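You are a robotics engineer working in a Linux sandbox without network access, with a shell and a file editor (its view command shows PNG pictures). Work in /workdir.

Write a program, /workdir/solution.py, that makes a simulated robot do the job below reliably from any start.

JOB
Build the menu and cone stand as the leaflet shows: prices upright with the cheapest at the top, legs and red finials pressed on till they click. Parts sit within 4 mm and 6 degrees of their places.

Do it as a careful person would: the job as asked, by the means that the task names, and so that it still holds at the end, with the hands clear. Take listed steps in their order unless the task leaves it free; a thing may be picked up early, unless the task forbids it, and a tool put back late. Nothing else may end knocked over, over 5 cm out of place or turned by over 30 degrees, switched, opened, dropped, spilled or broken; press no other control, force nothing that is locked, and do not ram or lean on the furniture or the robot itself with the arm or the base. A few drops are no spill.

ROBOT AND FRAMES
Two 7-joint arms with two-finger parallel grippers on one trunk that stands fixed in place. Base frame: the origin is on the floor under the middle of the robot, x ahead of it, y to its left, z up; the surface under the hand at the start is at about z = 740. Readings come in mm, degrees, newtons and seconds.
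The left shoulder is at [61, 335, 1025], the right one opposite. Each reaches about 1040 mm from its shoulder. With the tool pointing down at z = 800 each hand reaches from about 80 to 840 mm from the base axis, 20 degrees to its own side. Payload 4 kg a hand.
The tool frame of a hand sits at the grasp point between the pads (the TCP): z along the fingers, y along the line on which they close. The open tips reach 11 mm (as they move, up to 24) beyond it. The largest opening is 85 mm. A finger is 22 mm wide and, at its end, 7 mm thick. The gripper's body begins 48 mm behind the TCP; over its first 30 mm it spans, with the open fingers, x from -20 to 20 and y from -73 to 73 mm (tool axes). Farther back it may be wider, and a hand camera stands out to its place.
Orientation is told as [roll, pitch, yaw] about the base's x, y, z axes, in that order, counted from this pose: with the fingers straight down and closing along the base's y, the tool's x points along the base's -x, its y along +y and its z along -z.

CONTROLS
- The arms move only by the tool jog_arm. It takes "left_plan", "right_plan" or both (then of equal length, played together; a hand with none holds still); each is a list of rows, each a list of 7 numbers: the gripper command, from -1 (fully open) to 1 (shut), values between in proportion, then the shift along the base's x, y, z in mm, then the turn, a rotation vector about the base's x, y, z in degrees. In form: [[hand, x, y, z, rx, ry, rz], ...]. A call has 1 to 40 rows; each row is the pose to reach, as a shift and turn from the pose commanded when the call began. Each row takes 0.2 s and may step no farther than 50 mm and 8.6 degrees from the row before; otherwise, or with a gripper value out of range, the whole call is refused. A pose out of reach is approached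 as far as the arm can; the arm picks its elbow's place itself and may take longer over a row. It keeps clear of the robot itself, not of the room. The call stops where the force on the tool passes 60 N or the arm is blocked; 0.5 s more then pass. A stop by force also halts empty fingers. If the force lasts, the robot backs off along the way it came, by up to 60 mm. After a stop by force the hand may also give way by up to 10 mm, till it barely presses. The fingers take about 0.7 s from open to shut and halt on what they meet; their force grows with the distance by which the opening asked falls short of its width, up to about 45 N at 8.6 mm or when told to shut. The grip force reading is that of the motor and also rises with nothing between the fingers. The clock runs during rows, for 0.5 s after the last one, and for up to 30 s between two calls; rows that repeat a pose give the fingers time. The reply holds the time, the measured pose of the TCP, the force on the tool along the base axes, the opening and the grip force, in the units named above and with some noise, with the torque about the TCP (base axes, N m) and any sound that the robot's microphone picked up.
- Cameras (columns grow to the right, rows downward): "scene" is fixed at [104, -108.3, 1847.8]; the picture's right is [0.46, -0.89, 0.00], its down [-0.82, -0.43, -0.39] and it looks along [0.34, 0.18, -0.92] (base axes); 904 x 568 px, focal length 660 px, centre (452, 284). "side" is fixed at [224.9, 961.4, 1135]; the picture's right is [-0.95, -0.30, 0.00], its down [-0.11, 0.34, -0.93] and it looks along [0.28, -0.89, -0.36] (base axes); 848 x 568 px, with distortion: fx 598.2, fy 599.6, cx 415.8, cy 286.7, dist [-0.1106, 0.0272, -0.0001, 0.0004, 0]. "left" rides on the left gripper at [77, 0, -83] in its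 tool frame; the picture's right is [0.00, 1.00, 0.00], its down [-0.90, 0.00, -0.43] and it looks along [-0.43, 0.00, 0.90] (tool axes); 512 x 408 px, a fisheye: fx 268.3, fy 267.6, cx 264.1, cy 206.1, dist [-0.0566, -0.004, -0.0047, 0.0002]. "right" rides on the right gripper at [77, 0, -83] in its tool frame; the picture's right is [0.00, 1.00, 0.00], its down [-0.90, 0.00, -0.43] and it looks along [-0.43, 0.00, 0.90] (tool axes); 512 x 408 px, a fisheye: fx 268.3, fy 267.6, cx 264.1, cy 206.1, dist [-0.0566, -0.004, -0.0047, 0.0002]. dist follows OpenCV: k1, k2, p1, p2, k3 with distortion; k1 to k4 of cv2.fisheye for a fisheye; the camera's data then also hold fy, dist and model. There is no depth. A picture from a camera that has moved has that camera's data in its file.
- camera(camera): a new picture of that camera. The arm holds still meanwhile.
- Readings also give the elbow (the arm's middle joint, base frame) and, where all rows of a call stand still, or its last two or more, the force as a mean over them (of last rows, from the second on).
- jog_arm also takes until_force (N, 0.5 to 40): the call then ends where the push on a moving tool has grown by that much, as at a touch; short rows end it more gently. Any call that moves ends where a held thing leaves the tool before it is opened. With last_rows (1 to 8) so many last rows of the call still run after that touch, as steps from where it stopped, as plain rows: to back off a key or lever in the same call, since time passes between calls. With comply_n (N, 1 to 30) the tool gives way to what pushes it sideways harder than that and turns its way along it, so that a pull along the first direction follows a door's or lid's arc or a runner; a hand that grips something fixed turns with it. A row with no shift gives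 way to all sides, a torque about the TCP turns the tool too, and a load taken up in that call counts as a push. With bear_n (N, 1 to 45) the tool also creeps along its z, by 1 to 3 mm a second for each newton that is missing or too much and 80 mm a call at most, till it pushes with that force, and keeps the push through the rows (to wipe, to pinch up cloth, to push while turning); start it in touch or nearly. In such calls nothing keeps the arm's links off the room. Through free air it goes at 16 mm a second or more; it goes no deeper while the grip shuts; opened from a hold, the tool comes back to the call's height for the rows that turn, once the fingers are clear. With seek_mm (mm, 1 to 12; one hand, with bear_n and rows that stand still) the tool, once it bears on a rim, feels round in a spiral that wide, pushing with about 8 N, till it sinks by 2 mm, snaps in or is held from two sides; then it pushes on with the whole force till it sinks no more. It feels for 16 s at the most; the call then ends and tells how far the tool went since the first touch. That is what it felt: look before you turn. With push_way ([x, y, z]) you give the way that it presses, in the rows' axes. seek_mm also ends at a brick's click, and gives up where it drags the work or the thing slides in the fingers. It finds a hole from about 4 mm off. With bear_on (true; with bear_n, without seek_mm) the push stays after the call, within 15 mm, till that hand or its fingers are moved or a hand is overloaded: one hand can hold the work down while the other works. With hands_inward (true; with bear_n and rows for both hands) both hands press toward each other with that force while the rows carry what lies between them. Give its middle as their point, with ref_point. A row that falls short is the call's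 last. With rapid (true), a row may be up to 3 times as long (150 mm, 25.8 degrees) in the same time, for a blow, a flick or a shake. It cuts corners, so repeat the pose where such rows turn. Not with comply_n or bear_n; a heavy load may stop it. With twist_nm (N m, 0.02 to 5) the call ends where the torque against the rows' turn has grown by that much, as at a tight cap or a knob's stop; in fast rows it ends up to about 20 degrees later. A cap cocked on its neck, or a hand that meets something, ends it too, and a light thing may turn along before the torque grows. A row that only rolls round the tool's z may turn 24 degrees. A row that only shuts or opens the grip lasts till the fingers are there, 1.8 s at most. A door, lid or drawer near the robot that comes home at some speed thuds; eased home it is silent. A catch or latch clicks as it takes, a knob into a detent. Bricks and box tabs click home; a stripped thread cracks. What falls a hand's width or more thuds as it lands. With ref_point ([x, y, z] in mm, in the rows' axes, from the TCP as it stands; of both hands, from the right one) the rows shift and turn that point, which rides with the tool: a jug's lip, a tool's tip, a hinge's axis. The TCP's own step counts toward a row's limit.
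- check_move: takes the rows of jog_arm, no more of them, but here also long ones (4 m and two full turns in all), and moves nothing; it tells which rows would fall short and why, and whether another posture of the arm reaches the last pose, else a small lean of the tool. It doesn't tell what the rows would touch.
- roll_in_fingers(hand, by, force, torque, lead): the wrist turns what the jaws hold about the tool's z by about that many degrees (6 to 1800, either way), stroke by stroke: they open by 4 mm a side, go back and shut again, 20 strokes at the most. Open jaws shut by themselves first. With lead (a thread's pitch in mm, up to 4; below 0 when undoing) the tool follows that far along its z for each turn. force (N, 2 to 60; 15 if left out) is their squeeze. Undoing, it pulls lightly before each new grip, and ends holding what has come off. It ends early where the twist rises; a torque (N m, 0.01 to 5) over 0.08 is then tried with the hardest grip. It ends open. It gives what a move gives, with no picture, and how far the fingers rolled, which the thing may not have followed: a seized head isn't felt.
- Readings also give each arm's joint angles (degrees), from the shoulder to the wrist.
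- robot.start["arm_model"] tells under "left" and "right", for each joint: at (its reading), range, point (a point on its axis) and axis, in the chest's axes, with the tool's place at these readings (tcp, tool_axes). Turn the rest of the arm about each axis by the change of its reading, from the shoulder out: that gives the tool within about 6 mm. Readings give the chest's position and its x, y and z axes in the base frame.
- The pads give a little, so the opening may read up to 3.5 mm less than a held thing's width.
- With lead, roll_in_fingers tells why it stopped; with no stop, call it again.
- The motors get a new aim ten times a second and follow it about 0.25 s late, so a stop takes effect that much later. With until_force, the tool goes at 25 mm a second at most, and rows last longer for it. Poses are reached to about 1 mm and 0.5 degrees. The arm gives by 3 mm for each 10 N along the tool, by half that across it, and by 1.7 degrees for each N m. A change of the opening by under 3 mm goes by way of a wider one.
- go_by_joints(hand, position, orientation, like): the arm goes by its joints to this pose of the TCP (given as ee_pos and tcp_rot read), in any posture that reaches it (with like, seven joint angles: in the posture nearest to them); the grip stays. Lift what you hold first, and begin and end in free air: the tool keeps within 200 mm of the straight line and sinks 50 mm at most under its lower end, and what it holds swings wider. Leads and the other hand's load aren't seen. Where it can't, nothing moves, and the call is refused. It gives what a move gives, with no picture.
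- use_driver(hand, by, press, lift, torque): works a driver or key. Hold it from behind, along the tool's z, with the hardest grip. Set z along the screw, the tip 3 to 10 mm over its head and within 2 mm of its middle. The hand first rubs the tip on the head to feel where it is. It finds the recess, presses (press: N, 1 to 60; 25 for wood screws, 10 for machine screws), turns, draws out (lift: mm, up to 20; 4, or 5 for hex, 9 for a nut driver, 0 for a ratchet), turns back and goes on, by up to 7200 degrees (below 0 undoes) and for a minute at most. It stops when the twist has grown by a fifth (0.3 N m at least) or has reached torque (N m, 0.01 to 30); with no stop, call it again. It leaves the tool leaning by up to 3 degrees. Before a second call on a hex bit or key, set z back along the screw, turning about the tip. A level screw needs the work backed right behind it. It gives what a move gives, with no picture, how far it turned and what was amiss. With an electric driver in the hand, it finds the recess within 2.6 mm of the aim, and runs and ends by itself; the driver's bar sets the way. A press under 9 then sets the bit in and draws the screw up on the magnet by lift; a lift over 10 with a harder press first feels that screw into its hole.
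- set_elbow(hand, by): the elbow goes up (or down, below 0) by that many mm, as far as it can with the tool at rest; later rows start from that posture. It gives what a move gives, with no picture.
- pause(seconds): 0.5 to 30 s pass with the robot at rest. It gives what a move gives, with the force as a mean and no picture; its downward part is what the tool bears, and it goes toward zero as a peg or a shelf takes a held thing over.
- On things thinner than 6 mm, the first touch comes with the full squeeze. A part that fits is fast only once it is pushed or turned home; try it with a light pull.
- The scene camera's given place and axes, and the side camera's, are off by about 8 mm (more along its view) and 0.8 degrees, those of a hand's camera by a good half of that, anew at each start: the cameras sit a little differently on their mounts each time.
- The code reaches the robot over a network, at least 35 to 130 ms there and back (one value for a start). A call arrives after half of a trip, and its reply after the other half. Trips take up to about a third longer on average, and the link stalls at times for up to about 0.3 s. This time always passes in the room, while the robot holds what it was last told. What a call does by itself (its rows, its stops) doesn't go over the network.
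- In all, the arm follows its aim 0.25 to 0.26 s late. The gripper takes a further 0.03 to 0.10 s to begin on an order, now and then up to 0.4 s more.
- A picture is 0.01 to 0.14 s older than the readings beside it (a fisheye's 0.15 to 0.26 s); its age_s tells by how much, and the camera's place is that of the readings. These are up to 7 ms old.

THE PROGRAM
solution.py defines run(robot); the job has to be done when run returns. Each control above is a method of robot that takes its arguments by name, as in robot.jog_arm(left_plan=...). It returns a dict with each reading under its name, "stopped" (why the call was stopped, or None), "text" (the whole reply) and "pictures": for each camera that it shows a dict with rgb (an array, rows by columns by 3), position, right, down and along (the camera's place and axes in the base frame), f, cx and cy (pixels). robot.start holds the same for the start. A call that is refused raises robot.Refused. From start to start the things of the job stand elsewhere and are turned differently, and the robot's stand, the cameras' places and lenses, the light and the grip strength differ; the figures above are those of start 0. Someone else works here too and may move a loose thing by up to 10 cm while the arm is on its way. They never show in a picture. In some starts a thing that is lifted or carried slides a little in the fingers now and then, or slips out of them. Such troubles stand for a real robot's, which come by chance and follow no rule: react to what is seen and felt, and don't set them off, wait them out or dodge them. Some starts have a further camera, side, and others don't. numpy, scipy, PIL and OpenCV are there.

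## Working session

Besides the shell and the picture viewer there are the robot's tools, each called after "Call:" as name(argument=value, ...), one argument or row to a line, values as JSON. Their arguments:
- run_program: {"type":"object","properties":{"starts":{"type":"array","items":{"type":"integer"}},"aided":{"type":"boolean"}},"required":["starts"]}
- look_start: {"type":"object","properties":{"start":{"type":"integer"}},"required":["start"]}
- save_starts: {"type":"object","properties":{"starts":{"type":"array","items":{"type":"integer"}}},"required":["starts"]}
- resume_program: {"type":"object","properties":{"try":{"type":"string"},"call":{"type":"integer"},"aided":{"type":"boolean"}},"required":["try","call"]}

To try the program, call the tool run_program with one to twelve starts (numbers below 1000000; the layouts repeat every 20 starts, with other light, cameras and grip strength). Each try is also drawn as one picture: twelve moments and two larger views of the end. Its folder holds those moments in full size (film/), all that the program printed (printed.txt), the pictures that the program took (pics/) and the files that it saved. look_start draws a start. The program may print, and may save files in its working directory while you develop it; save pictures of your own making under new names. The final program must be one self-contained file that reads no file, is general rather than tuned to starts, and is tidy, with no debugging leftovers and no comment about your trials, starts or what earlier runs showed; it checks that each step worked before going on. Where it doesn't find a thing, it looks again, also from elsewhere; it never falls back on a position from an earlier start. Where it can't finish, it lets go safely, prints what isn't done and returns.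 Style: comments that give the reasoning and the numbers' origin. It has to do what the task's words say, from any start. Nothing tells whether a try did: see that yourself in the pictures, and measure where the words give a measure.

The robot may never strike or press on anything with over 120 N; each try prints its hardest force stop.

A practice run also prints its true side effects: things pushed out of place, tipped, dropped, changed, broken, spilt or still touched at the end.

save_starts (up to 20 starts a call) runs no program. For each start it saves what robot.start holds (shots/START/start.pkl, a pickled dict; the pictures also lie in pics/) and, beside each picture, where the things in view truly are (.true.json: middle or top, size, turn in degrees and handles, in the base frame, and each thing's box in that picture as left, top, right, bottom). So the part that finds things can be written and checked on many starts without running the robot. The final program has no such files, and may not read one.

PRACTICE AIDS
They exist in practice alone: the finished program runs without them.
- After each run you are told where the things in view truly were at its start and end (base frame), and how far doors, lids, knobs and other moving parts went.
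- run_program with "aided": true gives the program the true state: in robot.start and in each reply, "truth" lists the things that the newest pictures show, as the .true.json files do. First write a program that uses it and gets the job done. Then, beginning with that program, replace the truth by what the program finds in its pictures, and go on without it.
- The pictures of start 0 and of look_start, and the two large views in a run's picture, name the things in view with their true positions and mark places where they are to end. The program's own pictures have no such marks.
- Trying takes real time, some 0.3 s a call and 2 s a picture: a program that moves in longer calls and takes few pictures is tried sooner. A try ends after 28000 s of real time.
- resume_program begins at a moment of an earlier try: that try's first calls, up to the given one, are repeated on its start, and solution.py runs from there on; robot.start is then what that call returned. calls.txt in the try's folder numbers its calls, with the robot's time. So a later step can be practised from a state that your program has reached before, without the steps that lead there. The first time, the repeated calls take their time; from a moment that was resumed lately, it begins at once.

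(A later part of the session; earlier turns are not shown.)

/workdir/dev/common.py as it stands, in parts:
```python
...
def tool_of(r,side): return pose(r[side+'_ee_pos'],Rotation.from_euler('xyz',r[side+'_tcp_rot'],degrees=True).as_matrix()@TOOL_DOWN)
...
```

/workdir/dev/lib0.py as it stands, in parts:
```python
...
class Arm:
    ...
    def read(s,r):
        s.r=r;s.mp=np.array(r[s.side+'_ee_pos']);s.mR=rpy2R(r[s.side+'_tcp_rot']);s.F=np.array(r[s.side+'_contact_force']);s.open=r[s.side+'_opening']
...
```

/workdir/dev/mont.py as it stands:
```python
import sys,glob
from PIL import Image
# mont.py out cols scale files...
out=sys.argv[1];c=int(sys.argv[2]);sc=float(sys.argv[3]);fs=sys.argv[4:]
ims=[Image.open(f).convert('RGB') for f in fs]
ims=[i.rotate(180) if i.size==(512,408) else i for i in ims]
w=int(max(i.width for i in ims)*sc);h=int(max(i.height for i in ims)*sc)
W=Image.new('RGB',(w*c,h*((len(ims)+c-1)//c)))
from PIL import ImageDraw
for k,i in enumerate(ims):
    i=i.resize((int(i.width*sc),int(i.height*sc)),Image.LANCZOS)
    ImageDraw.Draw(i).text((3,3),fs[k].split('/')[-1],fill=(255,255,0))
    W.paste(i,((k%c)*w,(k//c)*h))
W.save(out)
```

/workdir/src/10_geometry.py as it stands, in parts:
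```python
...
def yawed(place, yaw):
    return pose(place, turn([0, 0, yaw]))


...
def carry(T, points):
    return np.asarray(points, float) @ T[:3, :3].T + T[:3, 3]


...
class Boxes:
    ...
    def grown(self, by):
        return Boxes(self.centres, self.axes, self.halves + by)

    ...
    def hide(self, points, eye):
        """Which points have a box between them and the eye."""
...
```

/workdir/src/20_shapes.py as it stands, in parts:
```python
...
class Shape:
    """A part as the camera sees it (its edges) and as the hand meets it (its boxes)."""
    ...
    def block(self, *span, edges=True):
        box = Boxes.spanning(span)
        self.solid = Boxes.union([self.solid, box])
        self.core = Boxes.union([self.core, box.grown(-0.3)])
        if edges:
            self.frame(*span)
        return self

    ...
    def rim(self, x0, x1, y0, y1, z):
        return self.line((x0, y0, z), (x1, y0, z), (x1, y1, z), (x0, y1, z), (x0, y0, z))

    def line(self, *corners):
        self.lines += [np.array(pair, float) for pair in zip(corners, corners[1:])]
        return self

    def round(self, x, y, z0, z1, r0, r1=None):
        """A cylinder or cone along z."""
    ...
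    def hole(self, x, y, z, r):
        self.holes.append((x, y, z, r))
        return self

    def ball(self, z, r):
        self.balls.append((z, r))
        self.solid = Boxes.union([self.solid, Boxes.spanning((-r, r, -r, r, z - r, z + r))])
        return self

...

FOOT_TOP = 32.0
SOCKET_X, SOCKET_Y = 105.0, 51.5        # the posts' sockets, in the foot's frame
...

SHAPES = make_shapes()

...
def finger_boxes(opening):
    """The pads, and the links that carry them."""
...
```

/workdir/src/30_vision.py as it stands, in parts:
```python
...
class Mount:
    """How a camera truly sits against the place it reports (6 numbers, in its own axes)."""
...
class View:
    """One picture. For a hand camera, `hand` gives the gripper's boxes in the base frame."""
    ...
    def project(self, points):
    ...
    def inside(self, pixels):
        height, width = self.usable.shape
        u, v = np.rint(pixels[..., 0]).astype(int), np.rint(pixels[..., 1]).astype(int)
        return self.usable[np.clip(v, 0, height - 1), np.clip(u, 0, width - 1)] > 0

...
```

View /workdir/dev/t.png

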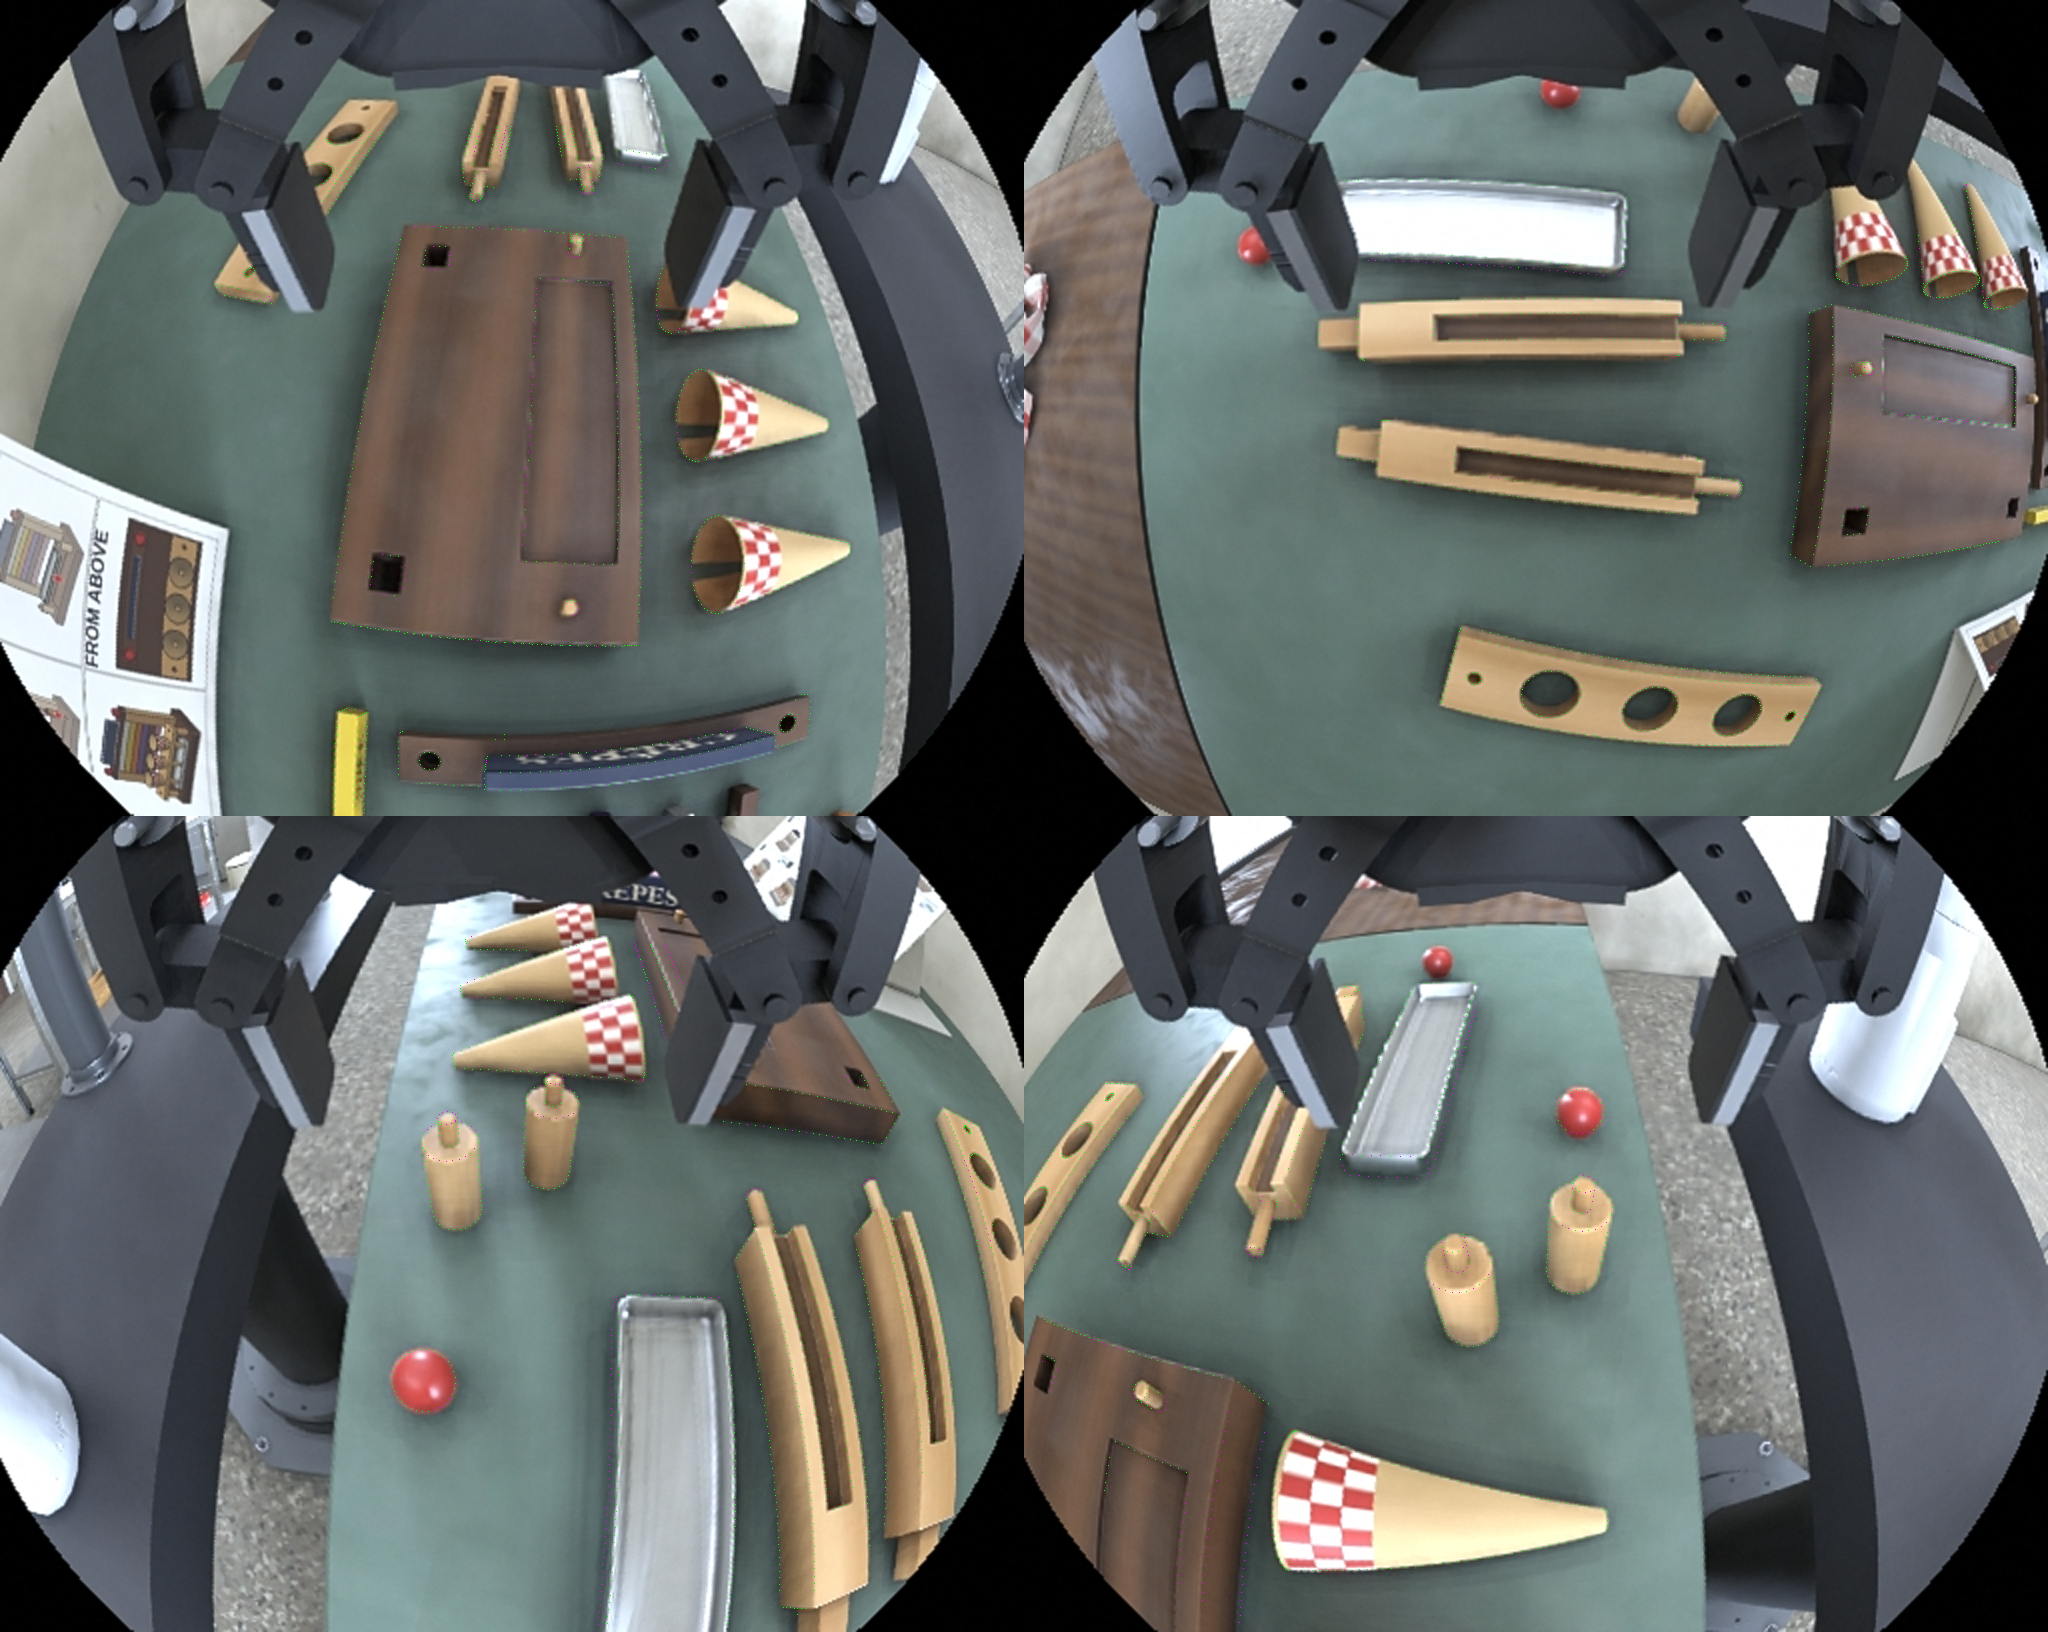

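```bash
cd /workdir; python3 - <<'E'
import re
s=open('src/20_shapes.py').read()
a=s.index('FOOT_TOP = 32.0');b=s.index('SHAPES = make_shapes()')
s=s[:a]+'''FOOT_TOP = 33.0
SOCKET_X, SOCKET_Y = 105.0, 52.0        # the posts' sockets, in the foot's frame
PEG_X, PEG_Y = 116.0, -42.0             # the legs' pegs; the trough's recess lies between them
PEG = 14.0
RECESS_DEPTH = 8.0
POST_TOP = 175.4                        # the post's upper shoulder, from its lower one
TENON = 26.0
PIN = 30.4
GROOVE_END = 42.0
SLAT_HEIGHT = 22.0
RAIL_HEIGHT = 15.5
LEG_TOP = 49.0
LEG_PIN = 12.5
CONE_HOLE_X = 68.0
CONE_LENGTH = 115.0


def make_shapes():
    """Outer edges are given 0.2 mm inside the faces, where their rounding makes them appear."""
    foot = Shape().block(-134.8, 134.8, -79.8, 79.8, 0, FOOT_TOP)
    foot.rim(-91.3, 91.3, PEG_Y - 25.5, PEG_Y + 25.5, FOOT_TOP)
    for s in (-1, 1):
        foot.rim(s * SOCKET_X - 10.5, s * SOCKET_X + 10.5, SOCKET_Y - 8.5, SOCKET_Y + 8.5, FOOT_TOP)
        foot.round(s * PEG_X, PEG_Y, FOOT_TOP, FOOT_TOP + PEG - 0.5, 3.7)

    # The post's groove opens toward its +x.
    w = 14.8
    post = Shape().block(-9.8, 9.8, -8, 8, -TENON, 0).round(0, 0, POST_TOP, POST_TOP + PIN, 4.4)
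    post.block(-w, w, -w, w, 0, GROOVE_END, edges=False).block(-w, 7, -w, w, 0, POST_TOP, edges=False)
    post.rim(-w, w, -w, w, 0).line((w, -7, GROOVE_END), (w, 7, GROOVE_END))
    post.line((-w, -w, POST_TOP), (-w, w, POST_TOP)).line((7, -7, POST_TOP), (7, 7, POST_TOP))
    for s in (-1, 1):
        post.block(-w, w, 7 * s, w * s, 0, POST_TOP, edges=False)
        post.line((-w, w * s, 0), (-w, w * s, POST_TOP), (w, w * s, POST_TOP), (w, w * s, 0))
        post.line((w, 7 * s, GROOVE_END), (w, 7 * s, POST_TOP), (7, 7 * s, POST_TOP))

    slat = Shape().block(-96.3, 96.3, -5.8, 5.8, 0.2, SLAT_HEIGHT - 0.2)

    top_rail = Shape().block(-121.8, 121.8, -14.8, 14.8, 0.2, RAIL_HEIGHT)
    top_rail.block(-74.6, 74.6, -5.2, 5.2, RAIL_HEIGHT, 55.8)
    cone_rail = Shape().block(-132, 132, -28, 28, 0.2, 15)
    for s in (-1, 1):
        top_rail.hole(s * SOCKET_X, 0, RAIL_HEIGHT, 5.5)
        cone_rail.hole(s * PEG_X, 0, 15, 4.2)
    for x in (-CONE_HOLE_X, 0, CONE_HOLE_X):
        cone_rail.hole(x, 0, 15, 18.6)

    # Of the trough only the rolled rim is a clean edge.
    trough = Shape().block(-90, 90, -24, 24, 0, 16.4, edges=False)
    for s in (-1, 1):
        trough.line((-85, 24.1 * s, 16.4), (85, 24.1 * s, 16.4)).line((90.1 * s, -20, 16.4), (90.1 * s, 20, 16.4))

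    leg = Shape().round(0, 0, 0.3, LEG_TOP, 11.9).round(0, 0, LEG_TOP, LEG_TOP + LEG_PIN, 3.7)
    finial = Shape().ball(12.5, 12.8)
    cone = Shape().round(0, 0, 0, CONE_LENGTH, 4.6, 27.9)
    return {"foot": foot, "post": post, "slat": slat, "top rail": top_rail, "cone rail": cone_rail,
            "trough": trough, "leg": leg, "finial": finial, "cone": cone}


'''+s[b:]
open('src/20_shapes.py','w').write(s)
E
cat >> dev/common.py <<'E'
def truth(s):
    seen={}
    for f in sorted(glob.glob(f'/workdir/shots/{s}/pics/*.true.json')):
        for t in json.load(open(f))['things']: seen[(t['name'],tuple(t['centre']))]=t
    return list(seen.values())
def start_views(s):
    d=pickle.load(open(f'/workdir/shots/{s}/start.pkl','rb'));out={}
    for cam,p in d['pictures'].items():
        out[cam]=View(p,Mount(5,.6),finger_boxes(85).grown(2).at(tool_of(d,cam)) if cam in('left','right') else None)
    return out,d
E
cat > dev/col.py <<'E'
exec(open('/workdir/dev/common.py').read())
D={};tabs=[]
for s in range(20):
    vs,d=start_views(s);tr=truth(s)
    for cam in('left','right','scene'):
        v=vs[cam]
        def samp(X):
            px=v.project(X);ok=v.inside(px)&~v.hand.hide(X,v.T[:3,3]);px=np.rint(px[ok]).astype(int)
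            return v.rgb[px[:,1],px[:,0]].astype(float)
        g=np.stack(np.meshgrid(np.arange(380,800,8),np.arange(-450,350,8),[740]),-1).reshape(-1,3).astype(float)
        c=samp(g);l=np.log(c+8);ch=np.c_[l[:,0]-l[:,1],l[:,2]-l[:,1]]
        ok=ch[:,0]<-.05;m=np.median(ch[ok],0);ok=np.linalg.norm(ch-m,axis=1)<.08
        tab=np.median(c[ok],0);tabs.append([*tab,*m,ok.mean()])
        if cam=='scene':continue
        for t in tr:
            n=t['name'];ce=np.array(t['centre']);T=yawed([ce[0],ce[1],740],t['yaw'])
            if np.linalg.norm(ce[:2]-v.T[:2,3])>260:continue
            if 'slat' in n: X=[[x,0,22] for x in range(-80,80,4)]
            elif 'foot' in n: X=[[x,y,33] for x in range(-80,80,10) for y in range(-60,60,10)]
            elif 'post' in n: X=[[x,0,30] for x in range(-80,-55,2)]
            elif 'trough' in n: X=[[x,0,5] for x in range(-70,70,4)]
            elif 'cone rail' in n: X=[[x,0,15] for x in(-98,-96,-34,-32,32,34,96,98)]
            elif 'top rail' in n: X=[[x,0,56] for x in range(-60,60,4)]
            elif 'finial' in n: X=[[x,y,14] for x in(-5,0,5) for y in(-5,0,5)]
            else: X=[[0,y,25] for y in range(-30,10,4)]
            c=samp(carry(T,X))
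            if len(c)>=5: D.setdefault(n,[]).append(np.log(np.median(c,0)+8)-np.log(tab+8))
tabs=np.array(tabs);print(np.percentile(tabs,[0,5,50,95,100],axis=0))
for n,a in D.items():
    a=np.array(a);f=np.c_[a[:,0]-a[:,1],a[:,2]-a[:,1],a.mean(1)];print(n,len(a),*np.percentile(f,[5,25,50,75,95],axis=0).T)
E
python3 dev/col.py
```

```text
[[ nan  nan  nan  nan  nan 0.  ]
 [ nan  nan  nan  nan  nan 0.4 ]
 [ nan  nan  nan  nan  nan 0.51]
 [ nan  nan  nan  nan  nan 0.58]
 [ nan  nan  nan  nan  nan 0.65]]
white price slat 20 [nan nan nan nan nan] [nan nan nan nan nan] [nan nan nan nan nan]
yellow price slat 13 [nan nan nan nan nan] [nan nan nan nan nan] [nan nan nan nan nan]
orange price slat 18 [nan nan nan nan nan] [nan nan nan nan nan] [nan nan nan nan nan]
purple price slat 17 [nan nan nan nan nan] [nan nan nan nan nan] [nan nan nan nan nan]
brown price slat 19 [nan nan nan nan nan] [nan nan nan nan nan] [nan nan nan nan nan]
pink price slat 16 [nan nan nan nan nan] [nan nan nan nan nan] [nan nan nan nan nan]
top rail 20 [nan nan nan nan nan] [nan nan nan nan nan] [nan nan nan nan nan]
menu stand foot 16 [0.31 0.32 0.34 0.35 0.37] [-0.09 -0.08 -0.06 -0.05 -0.04] [-0.25 -0.17 -0.15 -0.13 -0.07]
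grooved post 19 [0.21 0.28 0.31 0.33 0.34] [-0.25 -0.21 -0.2  -0.17 -0.12] [0.4  0.52 0.57 0.66 0.73]
steel drip trough 17 [0.07 0.09 0.11 0.12 0.13] [0.08 0.08 0.12 0.15 0.17] [0.71 0.74 0.81 0.92 0.98]
cone rail 1 [0.34 0.34 0.34 0.34 0.34] [-0.25 -0.25 -0.25 -0.25 -0.25] [0.45 0.45 0.45 0.45 0.45]
card cone 70 [nan nan nan nan nan] [nan nan nan nan nan] [nan nan nan nan nan]
red finial 7 [0.76 0.88 0.89 0.96 0.97] [0.01 0.02 0.03 0.03 0.05] [-0.14 -0.06 -0.01  0.1   0.22]
numpy/_core/fromnumeric.py:3860: RuntimeWarning: Mean of empty slice.
  return _methods._mean(a, axis=axis, dtype=dtype,
numpy/_core/_methods.py:136: RuntimeWarning: invalid value encountered in divide
  ret = um.true_divide(
```

```bash
cd /workdir; sed -i "s/ok=ch\[:,0\]<-.05;m=np.median(ch\[ok\],0);ok=/m=ch[::7][(np.linalg.norm(ch[::7,None]-ch[None,::3],axis=2)<.04).sum(1).argmax()];ok=/" dev/col.py; python3 dev/col.py; python3 dev/mont.py dev/t.png 5 .78 shots/{1,2,3,4,6,7,8,9,10,12}/pics/000_{left,right}.png
```

```text
[[ 69.    72.    59.    -0.18  -0.29   0.33]
 [ 70.    78.    66.85  -0.13  -0.2    0.41]
 [ 87.5   96.25  82.    -0.08  -0.15   0.51]
 [111.12 119.35 104.2   -0.03  -0.09   0.58]
 [187.   168.   159.     0.1   -0.04   0.67]]
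white price slat 20 [0.07 0.09 0.11 0.12 0.13] [0.07 0.08 0.09 0.1  0.14] [0.18 0.74 0.88 0.92 0.93]
yellow price slat 13 [0.09 0.18 0.21 0.24 0.27] [-0.88 -0.84 -0.8  -0.58 -0.2 ] [-0.11  0.28  0.47  0.49  0.55]
orange price slat 18 [0.38 0.47 0.52 0.53 0.64] [-0.65 -0.52 -0.46 -0.41 -0.3 ] [-0.59  0.31  0.36  0.41  0.47]
purple price slat 17 [0.24 0.32 0.35 0.36 0.39] [0.38 0.54 0.58 0.61 0.63] [-0.12  0.1   0.16  0.19  0.21]
brown price slat 19 [0.3  0.35 0.36 0.38 0.4 ] [-0.07 -0.06 -0.04 -0.02 -0.01] [-0.25 -0.09 -0.05 -0.02  0.08]
pink price slat 16 [0.17 0.32 0.4  0.45 0.46] [0.07 0.14 0.16 0.17 0.18] [-0.11  0.47  0.62  0.67  0.72]
top rail 20 [0.01 0.02 0.03 0.04 0.05] [0.09 0.29 0.32 0.33 0.35] [-0.23 -0.18 -0.12 -0.07  0.09]
menu stand foot 16 [0.32 0.32 0.34 0.36 0.37] [-0.09 -0.08 -0.06 -0.05 -0.04] [-0.25 -0.17 -0.15 -0.13 -0.06]
grooved post 19 [0.21 0.28 0.31 0.33 0.34] [-0.25 -0.21 -0.2  -0.17 -0.12] [0.4  0.52 0.57 0.66 0.73]
steel drip trough 17 [0.07 0.09 0.11 0.12 0.13] [0.07 0.08 0.12 0.15 0.18] [0.71 0.74 0.81 0.92 0.98]
cone rail 1 [0.34 0.34 0.34 0.34 0.34] [-0.25 -0.25 -0.25 -0.25 -0.25] [0.45 0.45 0.45 0.45 0.45]
card cone 70 [0.11 0.2  0.25 0.26 0.29] [-0.2  -0.18 -0.16 -0.14 -0.01] [0.54 0.6  0.67 0.7  0.74]
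red finial 7 [0.76 0.87 0.89 0.96 0.97] [0.01 0.02 0.03 0.03 0.05] [-0.14 -0.06 -0.01  0.1   0.22]
```

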